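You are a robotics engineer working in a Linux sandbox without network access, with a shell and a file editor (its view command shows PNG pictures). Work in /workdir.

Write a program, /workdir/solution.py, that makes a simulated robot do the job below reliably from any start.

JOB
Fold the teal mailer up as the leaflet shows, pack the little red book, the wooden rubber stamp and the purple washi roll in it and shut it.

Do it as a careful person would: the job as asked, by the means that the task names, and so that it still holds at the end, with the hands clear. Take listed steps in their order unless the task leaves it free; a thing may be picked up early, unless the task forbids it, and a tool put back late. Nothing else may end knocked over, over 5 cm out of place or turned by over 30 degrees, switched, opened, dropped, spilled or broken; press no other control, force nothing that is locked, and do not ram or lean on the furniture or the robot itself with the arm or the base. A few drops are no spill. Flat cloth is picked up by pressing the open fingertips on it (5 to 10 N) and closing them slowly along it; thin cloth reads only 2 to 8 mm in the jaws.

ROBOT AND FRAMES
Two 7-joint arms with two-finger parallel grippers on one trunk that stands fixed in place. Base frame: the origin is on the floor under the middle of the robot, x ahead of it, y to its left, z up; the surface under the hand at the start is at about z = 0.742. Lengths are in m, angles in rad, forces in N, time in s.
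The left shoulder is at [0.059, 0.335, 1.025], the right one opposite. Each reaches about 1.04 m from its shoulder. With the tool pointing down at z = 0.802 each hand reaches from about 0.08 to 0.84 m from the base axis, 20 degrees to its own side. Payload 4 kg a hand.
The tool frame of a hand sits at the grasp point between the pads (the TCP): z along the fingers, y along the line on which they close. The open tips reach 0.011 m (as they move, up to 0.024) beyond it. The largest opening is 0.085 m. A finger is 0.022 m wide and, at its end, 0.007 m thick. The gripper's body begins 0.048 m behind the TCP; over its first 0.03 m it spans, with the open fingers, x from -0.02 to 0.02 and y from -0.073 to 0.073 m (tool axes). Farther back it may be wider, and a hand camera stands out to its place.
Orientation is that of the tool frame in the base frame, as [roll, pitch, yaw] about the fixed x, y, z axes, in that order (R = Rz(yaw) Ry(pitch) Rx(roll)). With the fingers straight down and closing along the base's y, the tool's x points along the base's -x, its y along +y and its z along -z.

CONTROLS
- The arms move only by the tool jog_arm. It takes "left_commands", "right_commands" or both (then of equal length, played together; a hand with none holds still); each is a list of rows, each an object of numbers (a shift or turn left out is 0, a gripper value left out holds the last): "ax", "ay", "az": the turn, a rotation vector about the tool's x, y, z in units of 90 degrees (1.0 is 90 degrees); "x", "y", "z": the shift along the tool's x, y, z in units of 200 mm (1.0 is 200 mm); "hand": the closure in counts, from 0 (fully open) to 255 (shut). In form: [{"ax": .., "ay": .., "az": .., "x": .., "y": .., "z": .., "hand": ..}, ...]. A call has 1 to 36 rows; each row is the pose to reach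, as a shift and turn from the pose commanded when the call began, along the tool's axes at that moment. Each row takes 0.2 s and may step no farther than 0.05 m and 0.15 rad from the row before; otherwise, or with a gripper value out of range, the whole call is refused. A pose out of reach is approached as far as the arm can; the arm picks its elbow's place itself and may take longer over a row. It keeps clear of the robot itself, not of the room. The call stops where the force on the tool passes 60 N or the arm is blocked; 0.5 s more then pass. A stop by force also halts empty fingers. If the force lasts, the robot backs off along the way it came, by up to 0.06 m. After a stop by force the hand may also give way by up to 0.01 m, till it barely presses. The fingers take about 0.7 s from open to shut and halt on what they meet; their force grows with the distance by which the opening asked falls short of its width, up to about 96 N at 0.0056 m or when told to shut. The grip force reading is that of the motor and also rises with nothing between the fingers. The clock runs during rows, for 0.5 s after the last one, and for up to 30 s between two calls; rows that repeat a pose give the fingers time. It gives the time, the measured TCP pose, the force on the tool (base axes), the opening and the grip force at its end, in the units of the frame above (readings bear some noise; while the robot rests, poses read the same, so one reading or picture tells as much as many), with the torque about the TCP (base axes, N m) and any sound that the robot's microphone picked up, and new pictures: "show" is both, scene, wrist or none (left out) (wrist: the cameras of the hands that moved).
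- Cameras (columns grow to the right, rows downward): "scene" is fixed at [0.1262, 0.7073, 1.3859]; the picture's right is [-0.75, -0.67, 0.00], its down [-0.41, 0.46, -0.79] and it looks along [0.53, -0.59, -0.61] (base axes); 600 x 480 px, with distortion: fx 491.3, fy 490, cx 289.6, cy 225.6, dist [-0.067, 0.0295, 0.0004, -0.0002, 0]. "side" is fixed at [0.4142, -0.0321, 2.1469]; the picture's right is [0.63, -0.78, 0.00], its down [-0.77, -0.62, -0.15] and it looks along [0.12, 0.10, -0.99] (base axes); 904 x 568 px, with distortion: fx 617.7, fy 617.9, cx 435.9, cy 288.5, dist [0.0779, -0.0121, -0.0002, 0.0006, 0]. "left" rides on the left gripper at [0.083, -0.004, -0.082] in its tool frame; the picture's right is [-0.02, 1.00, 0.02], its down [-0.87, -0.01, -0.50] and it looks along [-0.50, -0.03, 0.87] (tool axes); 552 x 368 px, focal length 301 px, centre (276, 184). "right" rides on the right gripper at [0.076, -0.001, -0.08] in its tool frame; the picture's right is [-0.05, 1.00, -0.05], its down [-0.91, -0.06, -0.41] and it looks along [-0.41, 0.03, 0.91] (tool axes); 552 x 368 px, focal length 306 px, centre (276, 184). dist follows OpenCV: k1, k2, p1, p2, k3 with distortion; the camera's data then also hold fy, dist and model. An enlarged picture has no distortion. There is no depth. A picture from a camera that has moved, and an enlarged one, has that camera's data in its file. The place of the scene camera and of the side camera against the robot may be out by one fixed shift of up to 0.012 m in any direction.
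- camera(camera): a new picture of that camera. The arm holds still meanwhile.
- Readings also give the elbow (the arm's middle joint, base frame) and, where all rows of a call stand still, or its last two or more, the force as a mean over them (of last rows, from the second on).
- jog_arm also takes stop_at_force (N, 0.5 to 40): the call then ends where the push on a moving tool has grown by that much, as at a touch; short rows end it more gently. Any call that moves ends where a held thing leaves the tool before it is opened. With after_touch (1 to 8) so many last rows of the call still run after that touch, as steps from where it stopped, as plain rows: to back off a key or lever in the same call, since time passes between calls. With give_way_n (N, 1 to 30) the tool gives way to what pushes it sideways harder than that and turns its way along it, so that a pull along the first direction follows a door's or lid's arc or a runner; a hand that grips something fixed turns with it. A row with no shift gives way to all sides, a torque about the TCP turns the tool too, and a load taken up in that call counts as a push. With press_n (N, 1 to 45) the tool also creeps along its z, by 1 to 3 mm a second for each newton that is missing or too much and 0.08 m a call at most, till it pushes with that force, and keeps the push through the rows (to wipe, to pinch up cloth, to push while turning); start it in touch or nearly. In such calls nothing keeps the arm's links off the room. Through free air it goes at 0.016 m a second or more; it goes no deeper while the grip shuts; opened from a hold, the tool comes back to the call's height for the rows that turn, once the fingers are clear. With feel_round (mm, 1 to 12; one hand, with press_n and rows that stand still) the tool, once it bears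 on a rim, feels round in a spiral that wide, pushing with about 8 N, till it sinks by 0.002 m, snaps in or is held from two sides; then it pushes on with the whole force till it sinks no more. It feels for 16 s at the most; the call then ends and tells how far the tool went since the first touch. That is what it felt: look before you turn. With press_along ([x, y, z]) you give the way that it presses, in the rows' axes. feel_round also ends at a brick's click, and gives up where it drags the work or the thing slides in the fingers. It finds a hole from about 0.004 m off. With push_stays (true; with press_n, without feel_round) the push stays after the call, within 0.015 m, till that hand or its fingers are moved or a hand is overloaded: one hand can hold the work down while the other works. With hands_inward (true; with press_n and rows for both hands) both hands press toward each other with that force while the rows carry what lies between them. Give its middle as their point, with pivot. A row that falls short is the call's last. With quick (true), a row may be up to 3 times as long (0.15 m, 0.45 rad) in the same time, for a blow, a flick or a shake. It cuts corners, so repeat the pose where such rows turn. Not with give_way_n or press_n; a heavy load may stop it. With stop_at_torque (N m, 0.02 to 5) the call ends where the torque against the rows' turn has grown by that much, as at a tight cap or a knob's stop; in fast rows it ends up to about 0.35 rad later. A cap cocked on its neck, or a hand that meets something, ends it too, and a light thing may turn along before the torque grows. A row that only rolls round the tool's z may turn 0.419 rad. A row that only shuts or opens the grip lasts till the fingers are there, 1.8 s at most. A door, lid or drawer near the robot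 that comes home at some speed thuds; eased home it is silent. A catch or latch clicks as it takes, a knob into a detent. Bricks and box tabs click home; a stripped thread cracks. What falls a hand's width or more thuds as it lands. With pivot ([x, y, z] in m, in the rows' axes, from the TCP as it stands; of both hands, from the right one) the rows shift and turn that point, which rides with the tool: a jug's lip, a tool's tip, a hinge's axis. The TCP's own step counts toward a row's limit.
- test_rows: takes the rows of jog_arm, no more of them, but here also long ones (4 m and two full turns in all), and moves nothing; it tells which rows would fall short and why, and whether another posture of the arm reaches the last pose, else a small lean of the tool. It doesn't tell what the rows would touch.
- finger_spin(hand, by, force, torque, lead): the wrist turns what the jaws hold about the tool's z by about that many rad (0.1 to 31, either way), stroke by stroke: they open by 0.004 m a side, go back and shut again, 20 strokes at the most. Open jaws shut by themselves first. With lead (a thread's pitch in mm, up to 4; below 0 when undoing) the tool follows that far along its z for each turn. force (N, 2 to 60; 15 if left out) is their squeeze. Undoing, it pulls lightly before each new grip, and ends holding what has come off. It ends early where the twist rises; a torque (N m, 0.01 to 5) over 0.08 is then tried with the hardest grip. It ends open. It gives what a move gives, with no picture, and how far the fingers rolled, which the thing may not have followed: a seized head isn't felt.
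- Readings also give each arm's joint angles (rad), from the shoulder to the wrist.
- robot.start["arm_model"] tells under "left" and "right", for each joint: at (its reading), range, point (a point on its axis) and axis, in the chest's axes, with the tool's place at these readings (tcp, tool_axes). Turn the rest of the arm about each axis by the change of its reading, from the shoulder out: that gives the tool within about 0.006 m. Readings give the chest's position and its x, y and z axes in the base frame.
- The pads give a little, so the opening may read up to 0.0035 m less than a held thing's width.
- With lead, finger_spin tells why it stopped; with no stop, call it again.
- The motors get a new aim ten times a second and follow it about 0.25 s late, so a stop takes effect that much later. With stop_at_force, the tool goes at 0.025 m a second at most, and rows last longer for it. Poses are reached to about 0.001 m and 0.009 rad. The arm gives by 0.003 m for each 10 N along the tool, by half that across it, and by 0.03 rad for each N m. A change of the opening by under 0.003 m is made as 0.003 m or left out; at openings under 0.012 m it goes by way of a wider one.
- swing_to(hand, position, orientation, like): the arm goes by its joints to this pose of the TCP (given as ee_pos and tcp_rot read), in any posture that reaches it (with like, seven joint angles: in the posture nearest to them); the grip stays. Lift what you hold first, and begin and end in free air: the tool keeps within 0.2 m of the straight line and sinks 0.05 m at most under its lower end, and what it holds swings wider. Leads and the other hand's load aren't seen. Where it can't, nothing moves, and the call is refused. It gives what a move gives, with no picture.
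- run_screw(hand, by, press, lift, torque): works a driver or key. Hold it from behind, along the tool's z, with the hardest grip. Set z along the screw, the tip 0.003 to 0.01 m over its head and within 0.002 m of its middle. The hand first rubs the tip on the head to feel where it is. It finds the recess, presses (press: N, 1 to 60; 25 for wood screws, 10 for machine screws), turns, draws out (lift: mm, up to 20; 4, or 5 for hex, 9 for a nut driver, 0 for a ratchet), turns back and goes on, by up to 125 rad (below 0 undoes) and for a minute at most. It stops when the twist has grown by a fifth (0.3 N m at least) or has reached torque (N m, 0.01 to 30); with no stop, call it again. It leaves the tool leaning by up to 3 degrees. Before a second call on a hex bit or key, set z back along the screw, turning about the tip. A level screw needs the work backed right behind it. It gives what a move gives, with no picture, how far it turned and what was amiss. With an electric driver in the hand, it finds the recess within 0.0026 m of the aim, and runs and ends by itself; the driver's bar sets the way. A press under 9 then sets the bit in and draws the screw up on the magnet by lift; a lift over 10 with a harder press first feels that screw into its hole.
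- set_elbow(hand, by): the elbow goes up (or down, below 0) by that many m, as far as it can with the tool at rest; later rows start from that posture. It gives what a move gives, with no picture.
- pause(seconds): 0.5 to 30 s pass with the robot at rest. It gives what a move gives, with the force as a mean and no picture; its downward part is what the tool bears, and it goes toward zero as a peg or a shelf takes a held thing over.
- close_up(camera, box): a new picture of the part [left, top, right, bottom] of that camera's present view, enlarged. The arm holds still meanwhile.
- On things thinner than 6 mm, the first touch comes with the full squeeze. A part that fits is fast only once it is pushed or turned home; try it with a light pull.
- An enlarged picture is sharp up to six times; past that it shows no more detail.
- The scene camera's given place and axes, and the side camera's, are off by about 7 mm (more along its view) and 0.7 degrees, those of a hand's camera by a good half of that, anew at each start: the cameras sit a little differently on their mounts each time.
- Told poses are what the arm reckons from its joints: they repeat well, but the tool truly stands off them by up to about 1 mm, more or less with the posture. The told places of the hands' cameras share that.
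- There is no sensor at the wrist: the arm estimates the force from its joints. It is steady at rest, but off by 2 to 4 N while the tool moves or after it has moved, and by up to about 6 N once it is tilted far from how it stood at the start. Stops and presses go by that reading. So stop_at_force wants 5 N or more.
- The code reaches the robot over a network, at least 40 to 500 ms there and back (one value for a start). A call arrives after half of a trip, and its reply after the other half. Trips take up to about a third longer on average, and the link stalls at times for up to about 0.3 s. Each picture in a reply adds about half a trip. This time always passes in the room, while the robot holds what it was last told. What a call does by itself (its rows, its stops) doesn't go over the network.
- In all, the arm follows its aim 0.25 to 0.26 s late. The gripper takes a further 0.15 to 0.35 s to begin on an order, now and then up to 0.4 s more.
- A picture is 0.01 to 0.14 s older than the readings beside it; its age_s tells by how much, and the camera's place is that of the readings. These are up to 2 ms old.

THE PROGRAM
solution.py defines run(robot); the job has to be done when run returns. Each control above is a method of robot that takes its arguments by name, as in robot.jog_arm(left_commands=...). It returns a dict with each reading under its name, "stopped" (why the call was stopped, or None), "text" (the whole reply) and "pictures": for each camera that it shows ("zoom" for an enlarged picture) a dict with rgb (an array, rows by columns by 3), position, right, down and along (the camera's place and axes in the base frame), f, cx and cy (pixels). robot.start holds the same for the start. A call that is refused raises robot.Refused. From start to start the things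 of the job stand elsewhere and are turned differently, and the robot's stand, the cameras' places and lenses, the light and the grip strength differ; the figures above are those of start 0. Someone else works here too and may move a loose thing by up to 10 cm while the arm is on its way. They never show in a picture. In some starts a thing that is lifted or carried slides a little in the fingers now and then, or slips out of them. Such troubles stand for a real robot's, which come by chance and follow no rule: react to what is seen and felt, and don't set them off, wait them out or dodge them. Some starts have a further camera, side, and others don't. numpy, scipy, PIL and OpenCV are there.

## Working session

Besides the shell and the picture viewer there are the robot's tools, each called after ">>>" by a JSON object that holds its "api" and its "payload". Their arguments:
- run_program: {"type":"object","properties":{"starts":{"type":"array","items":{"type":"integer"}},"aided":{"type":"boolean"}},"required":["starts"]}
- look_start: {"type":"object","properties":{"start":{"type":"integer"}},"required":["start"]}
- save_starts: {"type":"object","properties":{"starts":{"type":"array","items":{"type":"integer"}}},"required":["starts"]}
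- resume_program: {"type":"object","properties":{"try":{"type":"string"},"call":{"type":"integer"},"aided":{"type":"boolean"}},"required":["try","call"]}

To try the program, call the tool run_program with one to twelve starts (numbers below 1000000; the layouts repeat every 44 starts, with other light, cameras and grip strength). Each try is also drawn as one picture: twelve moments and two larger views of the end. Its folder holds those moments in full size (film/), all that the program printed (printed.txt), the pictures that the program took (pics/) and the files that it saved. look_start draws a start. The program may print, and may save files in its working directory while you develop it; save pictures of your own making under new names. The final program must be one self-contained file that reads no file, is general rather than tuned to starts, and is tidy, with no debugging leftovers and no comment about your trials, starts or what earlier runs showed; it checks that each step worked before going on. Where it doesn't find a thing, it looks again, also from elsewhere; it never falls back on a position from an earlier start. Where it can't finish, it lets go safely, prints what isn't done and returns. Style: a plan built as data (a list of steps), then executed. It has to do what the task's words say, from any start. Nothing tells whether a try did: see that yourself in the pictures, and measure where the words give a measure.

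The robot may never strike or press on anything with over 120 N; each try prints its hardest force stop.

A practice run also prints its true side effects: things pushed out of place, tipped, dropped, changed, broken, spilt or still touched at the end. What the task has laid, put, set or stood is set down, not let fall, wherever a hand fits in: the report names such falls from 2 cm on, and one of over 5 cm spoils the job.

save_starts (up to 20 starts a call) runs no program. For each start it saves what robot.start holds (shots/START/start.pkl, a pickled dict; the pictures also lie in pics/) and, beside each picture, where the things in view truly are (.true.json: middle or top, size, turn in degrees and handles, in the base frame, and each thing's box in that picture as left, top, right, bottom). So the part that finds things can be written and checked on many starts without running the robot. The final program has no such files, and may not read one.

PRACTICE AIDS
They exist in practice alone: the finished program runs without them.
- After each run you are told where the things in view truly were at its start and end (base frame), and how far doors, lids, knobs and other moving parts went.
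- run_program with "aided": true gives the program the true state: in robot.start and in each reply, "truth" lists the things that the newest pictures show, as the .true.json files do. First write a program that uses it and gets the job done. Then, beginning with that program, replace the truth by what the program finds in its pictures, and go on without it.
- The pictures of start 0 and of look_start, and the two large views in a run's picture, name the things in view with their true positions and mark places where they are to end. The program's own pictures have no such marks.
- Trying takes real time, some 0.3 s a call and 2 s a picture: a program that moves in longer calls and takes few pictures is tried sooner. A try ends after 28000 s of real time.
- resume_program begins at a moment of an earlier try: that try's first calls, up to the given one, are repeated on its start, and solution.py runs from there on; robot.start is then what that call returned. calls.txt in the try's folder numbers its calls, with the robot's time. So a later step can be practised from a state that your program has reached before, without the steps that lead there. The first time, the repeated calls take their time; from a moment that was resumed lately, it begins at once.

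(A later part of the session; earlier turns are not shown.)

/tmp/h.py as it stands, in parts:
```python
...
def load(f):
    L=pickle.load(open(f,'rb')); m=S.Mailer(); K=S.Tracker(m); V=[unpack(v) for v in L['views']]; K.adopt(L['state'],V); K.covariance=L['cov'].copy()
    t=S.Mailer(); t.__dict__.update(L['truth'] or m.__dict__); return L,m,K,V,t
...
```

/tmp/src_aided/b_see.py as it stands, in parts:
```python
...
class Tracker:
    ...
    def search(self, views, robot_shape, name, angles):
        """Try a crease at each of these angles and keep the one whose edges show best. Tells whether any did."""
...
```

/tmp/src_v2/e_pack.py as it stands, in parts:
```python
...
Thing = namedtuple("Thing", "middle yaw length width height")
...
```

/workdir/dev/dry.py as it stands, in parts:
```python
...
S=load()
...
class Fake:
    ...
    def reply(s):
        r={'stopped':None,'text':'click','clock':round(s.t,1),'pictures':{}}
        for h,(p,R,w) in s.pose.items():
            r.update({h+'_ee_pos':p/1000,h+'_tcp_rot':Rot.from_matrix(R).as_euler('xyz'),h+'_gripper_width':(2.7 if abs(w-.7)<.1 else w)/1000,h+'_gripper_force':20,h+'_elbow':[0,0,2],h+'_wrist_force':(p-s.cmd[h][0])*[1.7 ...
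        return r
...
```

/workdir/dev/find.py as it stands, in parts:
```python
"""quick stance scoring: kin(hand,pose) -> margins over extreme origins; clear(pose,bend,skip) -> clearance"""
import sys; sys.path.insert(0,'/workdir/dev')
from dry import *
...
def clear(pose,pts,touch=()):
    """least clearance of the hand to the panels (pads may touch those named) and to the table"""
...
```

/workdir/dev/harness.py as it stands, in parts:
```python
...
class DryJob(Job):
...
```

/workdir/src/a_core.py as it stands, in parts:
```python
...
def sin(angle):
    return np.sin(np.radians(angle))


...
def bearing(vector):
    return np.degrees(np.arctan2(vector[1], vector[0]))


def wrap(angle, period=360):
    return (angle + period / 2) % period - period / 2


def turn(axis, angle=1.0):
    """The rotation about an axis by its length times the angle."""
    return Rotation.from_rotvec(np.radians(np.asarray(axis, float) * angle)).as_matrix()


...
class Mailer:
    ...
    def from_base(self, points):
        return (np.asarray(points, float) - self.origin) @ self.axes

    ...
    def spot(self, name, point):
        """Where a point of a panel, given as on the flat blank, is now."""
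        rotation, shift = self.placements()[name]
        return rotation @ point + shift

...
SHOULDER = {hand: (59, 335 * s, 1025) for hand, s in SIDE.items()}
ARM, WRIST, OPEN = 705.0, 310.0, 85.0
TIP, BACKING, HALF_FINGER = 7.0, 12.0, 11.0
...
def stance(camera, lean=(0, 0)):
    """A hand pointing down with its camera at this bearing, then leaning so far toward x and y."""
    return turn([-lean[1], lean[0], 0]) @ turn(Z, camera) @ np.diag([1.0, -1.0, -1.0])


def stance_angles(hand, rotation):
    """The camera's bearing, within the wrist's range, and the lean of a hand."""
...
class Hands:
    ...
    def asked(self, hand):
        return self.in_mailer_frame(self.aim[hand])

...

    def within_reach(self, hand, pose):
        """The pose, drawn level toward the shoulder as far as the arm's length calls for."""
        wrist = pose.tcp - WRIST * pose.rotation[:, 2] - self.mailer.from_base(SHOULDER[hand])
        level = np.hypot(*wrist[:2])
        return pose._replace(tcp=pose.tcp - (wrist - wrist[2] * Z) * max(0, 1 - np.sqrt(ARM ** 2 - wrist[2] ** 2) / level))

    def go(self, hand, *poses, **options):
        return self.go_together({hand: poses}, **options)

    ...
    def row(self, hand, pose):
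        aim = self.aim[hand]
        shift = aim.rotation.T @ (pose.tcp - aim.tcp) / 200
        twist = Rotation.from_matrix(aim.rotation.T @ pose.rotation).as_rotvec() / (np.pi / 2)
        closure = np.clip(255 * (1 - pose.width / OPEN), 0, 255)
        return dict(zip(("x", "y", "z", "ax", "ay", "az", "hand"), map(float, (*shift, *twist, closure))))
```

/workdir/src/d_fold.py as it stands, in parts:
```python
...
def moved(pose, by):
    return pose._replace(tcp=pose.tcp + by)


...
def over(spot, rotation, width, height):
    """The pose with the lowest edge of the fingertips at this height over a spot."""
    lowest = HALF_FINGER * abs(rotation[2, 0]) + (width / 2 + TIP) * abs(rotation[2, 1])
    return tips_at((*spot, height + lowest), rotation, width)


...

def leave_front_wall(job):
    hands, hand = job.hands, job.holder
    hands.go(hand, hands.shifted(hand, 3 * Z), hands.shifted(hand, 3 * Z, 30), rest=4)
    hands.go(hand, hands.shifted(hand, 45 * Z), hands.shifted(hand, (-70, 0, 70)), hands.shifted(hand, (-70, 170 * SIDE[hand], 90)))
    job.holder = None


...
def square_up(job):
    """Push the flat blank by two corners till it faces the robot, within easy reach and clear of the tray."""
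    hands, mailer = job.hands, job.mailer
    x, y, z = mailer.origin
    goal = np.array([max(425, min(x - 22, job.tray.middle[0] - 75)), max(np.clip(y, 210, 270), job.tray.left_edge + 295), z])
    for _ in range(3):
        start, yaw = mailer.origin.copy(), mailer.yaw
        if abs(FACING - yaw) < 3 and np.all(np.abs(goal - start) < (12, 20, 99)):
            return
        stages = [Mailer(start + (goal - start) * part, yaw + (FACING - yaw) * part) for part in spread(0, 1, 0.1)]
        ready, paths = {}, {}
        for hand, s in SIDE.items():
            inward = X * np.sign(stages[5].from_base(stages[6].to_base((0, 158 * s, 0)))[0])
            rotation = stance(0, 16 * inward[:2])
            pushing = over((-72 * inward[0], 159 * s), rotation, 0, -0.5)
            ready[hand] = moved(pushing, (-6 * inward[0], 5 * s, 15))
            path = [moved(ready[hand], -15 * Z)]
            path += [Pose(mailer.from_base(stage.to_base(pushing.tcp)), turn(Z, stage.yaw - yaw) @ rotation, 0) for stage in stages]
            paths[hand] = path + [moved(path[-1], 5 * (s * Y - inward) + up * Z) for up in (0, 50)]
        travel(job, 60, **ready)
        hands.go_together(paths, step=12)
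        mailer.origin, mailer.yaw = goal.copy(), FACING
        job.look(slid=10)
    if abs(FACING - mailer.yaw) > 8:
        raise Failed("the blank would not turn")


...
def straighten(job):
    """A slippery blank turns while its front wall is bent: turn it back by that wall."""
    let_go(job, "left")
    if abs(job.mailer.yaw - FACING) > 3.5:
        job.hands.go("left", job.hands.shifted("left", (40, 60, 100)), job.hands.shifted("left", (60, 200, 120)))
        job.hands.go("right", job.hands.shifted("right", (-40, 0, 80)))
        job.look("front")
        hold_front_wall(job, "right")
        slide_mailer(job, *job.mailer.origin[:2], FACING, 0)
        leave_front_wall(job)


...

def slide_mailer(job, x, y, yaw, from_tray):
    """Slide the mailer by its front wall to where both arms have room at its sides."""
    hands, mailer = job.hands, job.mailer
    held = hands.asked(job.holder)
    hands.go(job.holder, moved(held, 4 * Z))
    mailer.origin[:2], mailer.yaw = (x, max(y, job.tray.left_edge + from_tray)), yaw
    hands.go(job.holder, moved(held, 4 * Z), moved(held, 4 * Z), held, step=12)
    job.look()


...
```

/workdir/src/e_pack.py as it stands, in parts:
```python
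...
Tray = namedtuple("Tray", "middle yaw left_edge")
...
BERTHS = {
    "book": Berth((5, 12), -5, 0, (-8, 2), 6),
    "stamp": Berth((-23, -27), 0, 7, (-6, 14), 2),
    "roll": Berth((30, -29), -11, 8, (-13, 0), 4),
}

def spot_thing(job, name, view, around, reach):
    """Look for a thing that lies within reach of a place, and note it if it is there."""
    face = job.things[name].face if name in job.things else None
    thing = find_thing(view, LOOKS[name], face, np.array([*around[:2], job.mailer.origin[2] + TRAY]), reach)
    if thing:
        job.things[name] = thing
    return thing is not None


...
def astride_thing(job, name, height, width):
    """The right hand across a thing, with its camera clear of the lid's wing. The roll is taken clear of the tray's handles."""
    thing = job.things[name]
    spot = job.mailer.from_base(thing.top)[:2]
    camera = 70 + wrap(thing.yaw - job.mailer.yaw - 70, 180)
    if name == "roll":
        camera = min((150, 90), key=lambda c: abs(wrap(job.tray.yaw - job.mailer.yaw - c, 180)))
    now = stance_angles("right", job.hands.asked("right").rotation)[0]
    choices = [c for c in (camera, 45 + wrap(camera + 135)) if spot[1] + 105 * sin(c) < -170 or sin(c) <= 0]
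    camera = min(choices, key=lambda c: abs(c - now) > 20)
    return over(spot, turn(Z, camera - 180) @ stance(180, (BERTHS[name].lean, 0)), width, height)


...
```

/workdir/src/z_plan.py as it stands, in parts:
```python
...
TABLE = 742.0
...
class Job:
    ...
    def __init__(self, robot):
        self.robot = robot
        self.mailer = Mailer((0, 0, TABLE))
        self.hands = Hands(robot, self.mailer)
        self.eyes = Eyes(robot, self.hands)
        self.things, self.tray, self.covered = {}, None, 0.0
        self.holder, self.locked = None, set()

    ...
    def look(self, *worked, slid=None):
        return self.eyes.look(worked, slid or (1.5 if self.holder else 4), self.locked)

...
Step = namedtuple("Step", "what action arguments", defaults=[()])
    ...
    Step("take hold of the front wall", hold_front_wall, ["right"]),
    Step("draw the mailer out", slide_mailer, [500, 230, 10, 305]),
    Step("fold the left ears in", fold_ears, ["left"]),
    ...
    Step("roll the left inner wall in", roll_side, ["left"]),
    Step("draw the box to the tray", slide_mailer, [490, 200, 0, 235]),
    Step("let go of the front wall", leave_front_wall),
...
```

```bash
cd /workdir && cat > dev/lay.py <<'E'
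import json,glob,numpy as np
def truth(i):
    return {t['name']:t for f in glob.glob(f'/workdir/shots/{i}/pics/*.true.json') for t in (lambda j:j if isinstance(j,list) else j['things'])(json.load(open(f)))}
N=("little red book", "wooden rubber stamp", "purple washi roll")
if __name__=='__main__':
  for i in range(44):
    T=truth(i); row=np.array([T[n]['centre'][:2] for n in N])*1000; mid=row.mean(0); le=max(mid[1]+60,row[:,1].max()+35); m=np.array(T['teal mailer']['centre'])*1000
    y=max(200,le+235); b=T.get('order board')
    print(i,'blank',m[:2].round().astype(int),int(T['teal mailer']['yaw']+90),'mid',mid.round().astype(int),'byaw',b and int(b['yaw']+90),'fold',int(max(425,min(m[0]-22,mid[0]-75))),int(max(np.clip(m[1],210,270),le+295)),'ears',int(max(230,le+305)),'packy',int(y),'far',int(np.hypot(431,y+335)),'things',int(np.hypot(*(row-(59,-335)).T).min()),int(np.hypot(*(row-(59,-335)).T).max()))
E
python3 dev/lay.py
```

```text
0 blank [489 172] 8 mid [ 609 -160] byaw None fold 467 210 ears 230 packy 200 far 687 things 499 654
1 blank [360 229] -4 mid [ 530 -129] byaw 6 fold 425 229 ears 236 packy 200 far 687 things 426 605
2 blank [419 356] 43 mid [568 -69] byaw 3 fold 425 286 ears 296 packy 226 far 707 things 486 650
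3 blank [447 300] -25 mid [ 483 -109] byaw 2 fold 425 270 ears 256 packy 200 far 687 things 402 563
4 blank [499 203] -26 mid [ 446 -236] byaw -2 fold 425 210 ears 230 packy 200 far 687 things 326 479
5 blank [394 298] -20 mid [ 438 -146] byaw -3 fold 425 270 ears 230 packy 200 far 687 things 345 497
6 blank [488 225] 0 mid [ 562 -217] byaw -4 fold 466 225 ears 230 packy 200 far 687 things 439 596
7 blank [412 214] 13 mid [ 431 -222] byaw -4 fold 425 214 ears 230 packy 200 far 687 things 304 476
8 blank [394 217] 9 mid [ 555 -182] byaw 3 fold 425 217 ears 230 packy 200 far 687 things 443 602
9 blank [420 274] 29 mid [ 450 -156] byaw 5 fold 425 270 ears 230 packy 200 far 687 things 344 523
10 blank [549 338] -30 mid [529 -63] byaw 1 fold 454 292 ears 302 packy 232 far 712 things 470 618
11 blank [436 256] 32 mid [ 457 -204] byaw 2 fold 425 256 ears 230 packy 200 far 687 things 338 496
12 blank [499 275] 36 mid [ 472 -191] byaw -7 fold 425 270 ears 230 packy 200 far 687 things 383 495
13 blank [490 216] -4 mid [ 540 -194] byaw -1 fold 465 216 ears 230 packy 200 far 687 things 442 569
14 blank [502 198] 15 mid [ 506 -233] byaw 3 fold 430 210 ears 230 packy 200 far 687 things 389 537
15 blank [433 219] -23 mid [ 406 -199] byaw 1 fold 425 219 ears 230 packy 200 far 687 things 304 454
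16 blank [496 224] -5 mid [ 568 -180] byaw 10 fold 474 224 ears 230 packy 200 far 687 things 455 613
17 blank [342 246] -9 mid [ 410 -161] byaw 2 fold 425 246 ears 230 packy 200 far 687 things 333 467
18 blank [576 203] -24 mid [ 588 -190] byaw -4 fold 513 210 ears 230 packy 200 far 687 things 482 614
19 blank [447 197] -11 mid [ 438 -192] byaw -3 fold 425 210 ears 230 packy 200 far 687 things 337 480
20 blank [413 217] 16 mid [ 462 -216] byaw -5 fold 425 217 ears 230 packy 200 far 687 things 354 490
21 blank [491 260] 5 mid [ 557 -143] byaw 2 fold 469 260 ears 230 packy 200 far 687 things 465 609
22 blank [348 250] 10 mid [ 435 -147] byaw 2 fold 425 250 ears 230 packy 200 far 687 things 342 492
23 blank [311 249] 3 mid [456 -65] byaw 2 fold 425 290 ears 300 packy 230 far 710 things 408 568
24 blank [406 229] 33 mid [ 453 -225] byaw 2 fold 425 229 ears 230 packy 200 far 687 things 340 482
25 blank [446 297] 13 mid [ 502 -141] byaw -6 fold 425 270 ears 230 packy 200 far 687 things 420 541
26 blank [413 160] -37 mid [ 391 -245] byaw None fold 425 210 ears 230 packy 200 far 687 things 288 418
27 blank [339 202] 13 mid [ 493 -199] byaw 8 fold 425 210 ears 230 packy 200 far 687 things 361 559
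28 blank [508 346] 12 mid [481 -85] byaw 1 fold 425 270 ears 279 packy 209 far 694 things 418 573
29 blank [485 314] 8 mid [546 -75] byaw 6 fold 463 280 ears 290 packy 220 far 702 things 496 622
30 blank [397 230] -7 mid [ 477 -206] byaw 8 fold 425 230 ears 230 packy 200 far 687 things 370 508
31 blank [409 224] 6 mid [ 530 -109] byaw 4 fold 425 246 ears 256 packy 200 far 687 things 462 589
32 blank [384 321] 14 mid [453 -68] byaw 0 fold 425 287 ears 297 packy 227 far 708 things 415 535
33 blank [356 245] 16 mid [ 340 -202] byaw 270 fold 425 245 ears 230 packy 200 far 687 things 286 353
34 blank [469 221] -37 mid [ 387 -263] byaw -6 fold 425 221 ears 230 packy 200 far 687 things 254 420
35 blank [543 266] 23 mid [ 480 -142] byaw -1 fold 425 266 ears 230 packy 200 far 687 things 369 549
36 blank [425 148] 20 mid [ 470 -250] byaw -1 fold 425 210 ears 230 packy 200 far 687 things 331 517
37 blank [389 376] 15 mid [499 -28] byaw 10 fold 425 327 ears 337 packy 267 far 740 things 469 619
38 blank [541 262] 23 mid [ 502 -142] byaw None fold 427 262 ears 230 packy 200 far 687 things 421 568
39 blank [426 213] 39 mid [ 484 -178] byaw 7 fold 425 213 ears 230 packy 200 far 687 things 367 533
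40 blank [405 244] -13 mid [ 438 -167] byaw 1 fold 425 244 ears 230 packy 200 far 687 things 327 497
41 blank [460 224] 14 mid [ 420 -182] byaw -6 fold 425 224 ears 230 packy 200 far 687 things 329 455
42 blank [434 218] 26 mid [ 511 -185] byaw None fold 425 218 ears 230 packy 200 far 687 things 408 558
43 blank [595 197] -32 mid [ 560 -197] byaw -6 fold 485 210 ears 230 packy 200 far 687 things 455 583
```

```bash
cd /workdir && python3 - <<'E'
import re
def sub(f,a,b):
    s=open(f).read(); assert s.count(a)==1,(f,a,s.count(a)); open(f,'w').write(s.replace(a,b))
sub('src/a_core.py','ARM, WRIST, OPEN = 705.0, 310.0, 85.0','ARM, FOLDED_ARM, WRIST, OPEN = 705.0, 250.0, 310.0, 85.0')
sub('src/a_core.py','''    def within_reach(self, hand, pose):
        """The pose, drawn level toward the shoulder as far as the arm's length calls for."""
        wrist = pose.tcp - WRIST * pose.rotation[:, 2] - self.mailer.from_base(SHOULDER[hand])
''','''    def shoulder_to_wrist(self, hand, pose):
        return pose.tcp - WRIST * pose.rotation[:, 2] - self.mailer.from_base(SHOULDER[hand])

    def within_reach(self, hand, pose):
        """The pose, drawn level toward the shoulder as far as the arm's length calls for."""
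        wrist = self.shoulder_to_wrist(hand, pose)
''')
sub('src/e_pack.py','''    """The right hand across a thing, with its camera clear of the lid's wing. The roll is taken clear of the tray's handles."""
    thing = job.things[name]
''','''    """The right hand across a thing, with its camera clear of the lid's wing and its arm not cramped.

    The roll is taken clear of the tray's handles.
    """
    hands, thing = job.hands, job.things[name]
''')
sub('src/e_pack.py','''    now = stance_angles("right", job.hands.asked("right").rotation)[0]
    choices = [c for c in (camera, 45 + wrap(camera + 135)) if spot[1] + 105 * sin(c) < -170 or sin(c) <= 0]
    camera = min(choices, key=lambda c: abs(c - now) > 20)
    return over(spot, turn(Z, camera - 180) @ stance(180, (BERTHS[name].lean, 0)), width, height)
''','''    now = stance_angles("right", hands.asked("right").rotation)[0]
    poses = {c: over(spot, turn(Z, c - 180) @ stance(180, (BERTHS[name].lean, 0)), width, height)
             for c in (camera, 45 + wrap(camera + 135)) if spot[1] + 105 * sin(c) < -170 or sin(c) <= 0}
    cramped = {c: np.hypot(*hands.shoulder_to_wrist("right", pose)[:2]) < FOLDED_ARM for c, pose in poses.items()}
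    return poses[min(poses, key=lambda c: (cramped[c], abs(c - now) > 20))]
''')
sub('src/e_pack.py','''def spot_thing(job, name, view, around, reach):''','''def draw_to_tray(job):
    """Slide the box toward the tray, and toward the robot as far as the right hand needs to reach into it."""
    shoulder, y = SHOULDER["right"], max(200, job.tray.left_edge + 235)
    farthest = shoulder[0] + np.sqrt(max(0, ARM ** 2 - (y - shoulder[1]) ** 2))
    slide_mailer(job, min(490, max(farthest, job.nearest)), y, 0)


def spot_thing(job, name, view, around, reach):''')
sub('src/d_fold.py','def slide_mailer(job, x, y, yaw, from_tray):','def slide_mailer(job, x, y, yaw, from_tray=0):')
sub('src/d_fold.py','FACING, 0)\n        leave_front_wall','FACING)\n        leave_front_wall')
sub('src/d_fold.py','''    goal = np.array([max(425, min(x - 22, job.tray.middle[0] - 75)), max(''','''    job.nearest = max(425, min(x - 22, job.tray.middle[0] - 75))
    goal = np.array([job.nearest, max(''')
sub('src/z_plan.py','Step("draw the box to the tray", slide_mailer, [490, 200, 0, 235]),','Step("draw the box to the tray", draw_to_tray),')
sub('src/z_plan.py','self.holder, self.locked = None, set()','self.nearest, self.holder, self.locked = None, None, set()')
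E
cat > dev/dl.py <<'E'
"""dry reach check on real layouts: dev/dl.py layout first last"""
import os; os.environ['OMP_NUM_THREADS']='1'; os.environ['OPENBLAS_NUM_THREADS']='1'
import sys,io,contextlib,re,types; sys.path.insert(0,'/workdir/dev')
from dry import *
import lay
i,first,last=map(int,sys.argv[1:4]); T=lay.truth(i); m=np.array(T['teal mailer']['centre'])*1000
f=Fake(i); job=S.DryJob(f); f.job=job; f.swing_to=lambda **k:f.reply()
row=np.array([T[n]['centre'] for n in lay.N])*1000; mid=row[:,:2].mean(0)
job.tray=S.Tray(mid,S.bearing(np.linalg.svd(row[:,:2]-mid)[2][0]),max(mid[1]+60,row[:,1].max()+35))
job.nearest=max(425,min(m[0]-22,mid[0]-75)); job.mailer.origin=np.array([job.nearest,max(np.clip(m[1],210,270),job.tray.left_edge+295),m[2]-1.5]); job.mailer.yaw=20
job.things={k:S.Thing(r+(0,0,8),T[n]['yaw']+90*(k=='stamp'),*sz,1,None) for k,n,r,sz in zip(('book','stamp','roll'),lay.N,row,[(76,56),(42,48),(48,48)])}
S.spot_thing=lambda *a:True; S.holds=lambda j:True; S.teal=lambda c:-job.covered-999; S.slid_in_hand=lambda j,n,g:0.; job.eyes.view=lambda c:types.SimpleNamespace(colours=lambda p:0)
D={h:[] for h in S.SIDE}; _pl=f.place
def place(h,p,R,w): D[h].append(np.linalg.norm(p-310*R[:,2]-S.SHOULDER[h])); _pl(h,p,R,w)
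f.place=place
if os.environ.get('FAST'):
    def jog(left_commands=None,right_commands=None,**kw):
        for h,c in (('left',left_commands),('right',right_commands)):
            p0,R0,_=f.cmd[h]
            for r in c or []: f.place(h,p0+R0@np.array([r['x'],r['y'],r['z']])*200,R0@Rot.from_rotvec(np.array([r['ax'],r['ay'],r['az']])*np.pi/2).as_matrix(),85*(1-r['hand']/255))
        return f.reply()
    f.jog_arm=jog
out=[]
for k,st in enumerate(S.PLAN):
    if k<5 or k>last: continue
    b=io.StringIO(); [d.clear() for d in D.values()]
    with contextlib.redirect_stdout(b): st.action(job,*st.arguments)
    if k<first: continue
    for h,d in D.items():
        if d and max(d)>718: out.append(f'{k}{h[0]}>{max(d):.0f}')
        if d and min(d)<262: out.append(f'{k}{h[0]}<{min(d):.0f}')
    for l in b.getvalue().splitlines():
        if re.search('LIMIT|HANDS|TABLE|j6=',l): print(k,re.sub(r' [a-z ]+:-?[0-9]+\([^)]*\)','',l))
print(i,*out)
E
SIDE=1 dev/b2; nproc; seq 0 43 | FAST=1 xargs -P 4 -I{} python3 dev/dl.py {} 5 99 2>&1 | sort -n | cut -c1-200
```

```text
2
0
1
2 23r>718
3
4
5
6
7
8
9
10 23r>719
11
12
13
14
15
16
17
18
19
20
21
22
23 23r>720
24
25
26 24r<262
27
28
29
30
31
32 23r>719
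33
34
35
36
37 16r>732 23r>720
38
39
40
41
42
43
```

```bash
cd /workdir && python3 - <<'E'
def sub(f,a,b):
    s=open(f).read(); assert s.count(a)==1,(f,a,s.count(a)); open(f,'w').write(s.replace(a,b))
s=open('src/e_pack.py').read(); a=s.index('def draw_to_tray'); b=s.index('def spot_thing'); open('src/e_pack.py','w').write(s[:a]+s[b:])
sub('src/d_fold.py','''def slide_mailer(job, x, y, yaw, from_tray=0):
    """Slide the mailer by its front wall to where both arms have room at its sides."""
''','''def slide_mailer(job, x, y, yaw):
''')
sub('src/d_fold.py','''(x, max(y, job.tray.left_edge + from_tray)), yaw
    hands.go(job.holder, moved(held, 4 * Z), moved(held, 4 * Z), held, step=12)
    job.look()
''','''(x, y), yaw
    hands.go(job.holder, moved(held, 4 * Z), moved(held, 4 * Z), held, step=12)
    job.look()


def place_mailer(job, x, y, yaw, from_tray, reach):
    """Slide the mailer by its front wall to a place, or as near to it as the tray and the right arm's reach allow."""
    shoulder, y = SHOULDER["right"], max(y, job.tray.left_edge + from_tray)
    farthest = shoulder[0] + np.sqrt(max(0, reach ** 2 - (y - shoulder[1]) ** 2))
    slide_mailer(job, min(x, max(farthest, job.nearest)), y, yaw)
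''')
sub('src/z_plan.py','draw_to_tray),','place_mailer, [490, 200, 0, 235, 700]),')
sub('src/z_plan.py','slide_mailer, [500, 230, 10, 305]','place_mailer, [500, 230, 10, 305, 788]')
E
SIDE=1 dev/b2; (python3 dev/dl.py 37 5 99 > /tmp/d37.txt 2>&1 &) ; python3 dev/dl.py 34 5 99 > /tmp/d34.txt 2>&1; sleep 20; cut -c1-150 /tmp/d37.txt; echo; cut -c1-150 /tmp/d34.txt
```

```text
5   t=  8.1 l+r n=36 HANDS-ARMS -99 LIMIT (0.0, 'lj6') short 266
5   t= 10.0 l+r n= 5 HANDS-ARMS 2
13   t=225.1 r n=36 j6=0.12
19   t=339.7 l n=10 LIMIT (0.13, 'lj4') short 0 j6=0.04
19   t=341.0 l n= 2 LIMIT (0.13, 'lj4') short 0
19   t=342.3 l n= 2 LIMIT (0.13, 'lj4') short 0
19   t=343.4 l n= 1 LIMIT (0.13, 'lj4') short 0
19   t=345.3 l n= 5 LIMIT (0.13, 'lj4') short 0
19   t=347.4 l n= 6 LIMIT (0.14, 'lj4') short 0
19   t=350.3 l n=10 LIMIT (0.15, 'lj4') short 0 j6=0.02
22   t=393.4 l n= 9 HANDS (29, 'pad1/knuckle1')
25   t=469.5 l n=13 LIMIT (0.13, 'lj6') short 0
27   t=511.3 l n= 6 LIMIT (0.12, 'lj6') short 0
28   t=514.0 l n= 9 LIMIT (0.13, 'lj6') short 0
30   t=554.2 r n=11 HANDS (29, 'pad-1/pad-1')
30   t=556.3 r n= 6 LIMIT (0.11, 'rj4') short 0
30   t=560.4 r n=16 LIMIT (0.12, 'rj4') short 0
31   t=567.4 l n=23 HANDS (15, 'link1/link-1')
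31   t=572.1 l n=19 HANDS (26, 'link1/link-1') LIMIT (0.11, 'lj4') short 0
31   t=576.4 l n=17 LIMIT (0.12, 'lj4') short 0
37 23r>720

19   t=340.1 l n=10 LIMIT (0.19, 'lj4') short 0 j6=0.06
19   t=341.4 l n= 2 LIMIT (0.18, 'lj4') short 0
19   t=342.7 l n= 2 LIMIT (0.18, 'lj4') short 0
19   t=343.8 l n= 1 LIMIT (0.18, 'lj4') short 0
19   t=345.7 l n= 5 LIMIT (0.18, 'lj4') short 0
19   t=347.8 l n= 6 j6=0.08
19   t=350.7 l n=10 j6=0.02
22   t=394.5 l n= 9 HANDS (29, 'pad1/knuckle1')
27   t=526.9 l n= 6 LIMIT (0.19, 'lj6') short 0
30   t=569.8 r n=11 HANDS (29, 'pad-1/pad-1')
30   t=571.9 r n= 6 LIMIT (0.19, 'rj4') short 0
31   t=583.0 l n=23 HANDS (15, 'link1/link-1')
31   t=587.7 l n=19 HANDS (26, 'link1/link-1')
34
```

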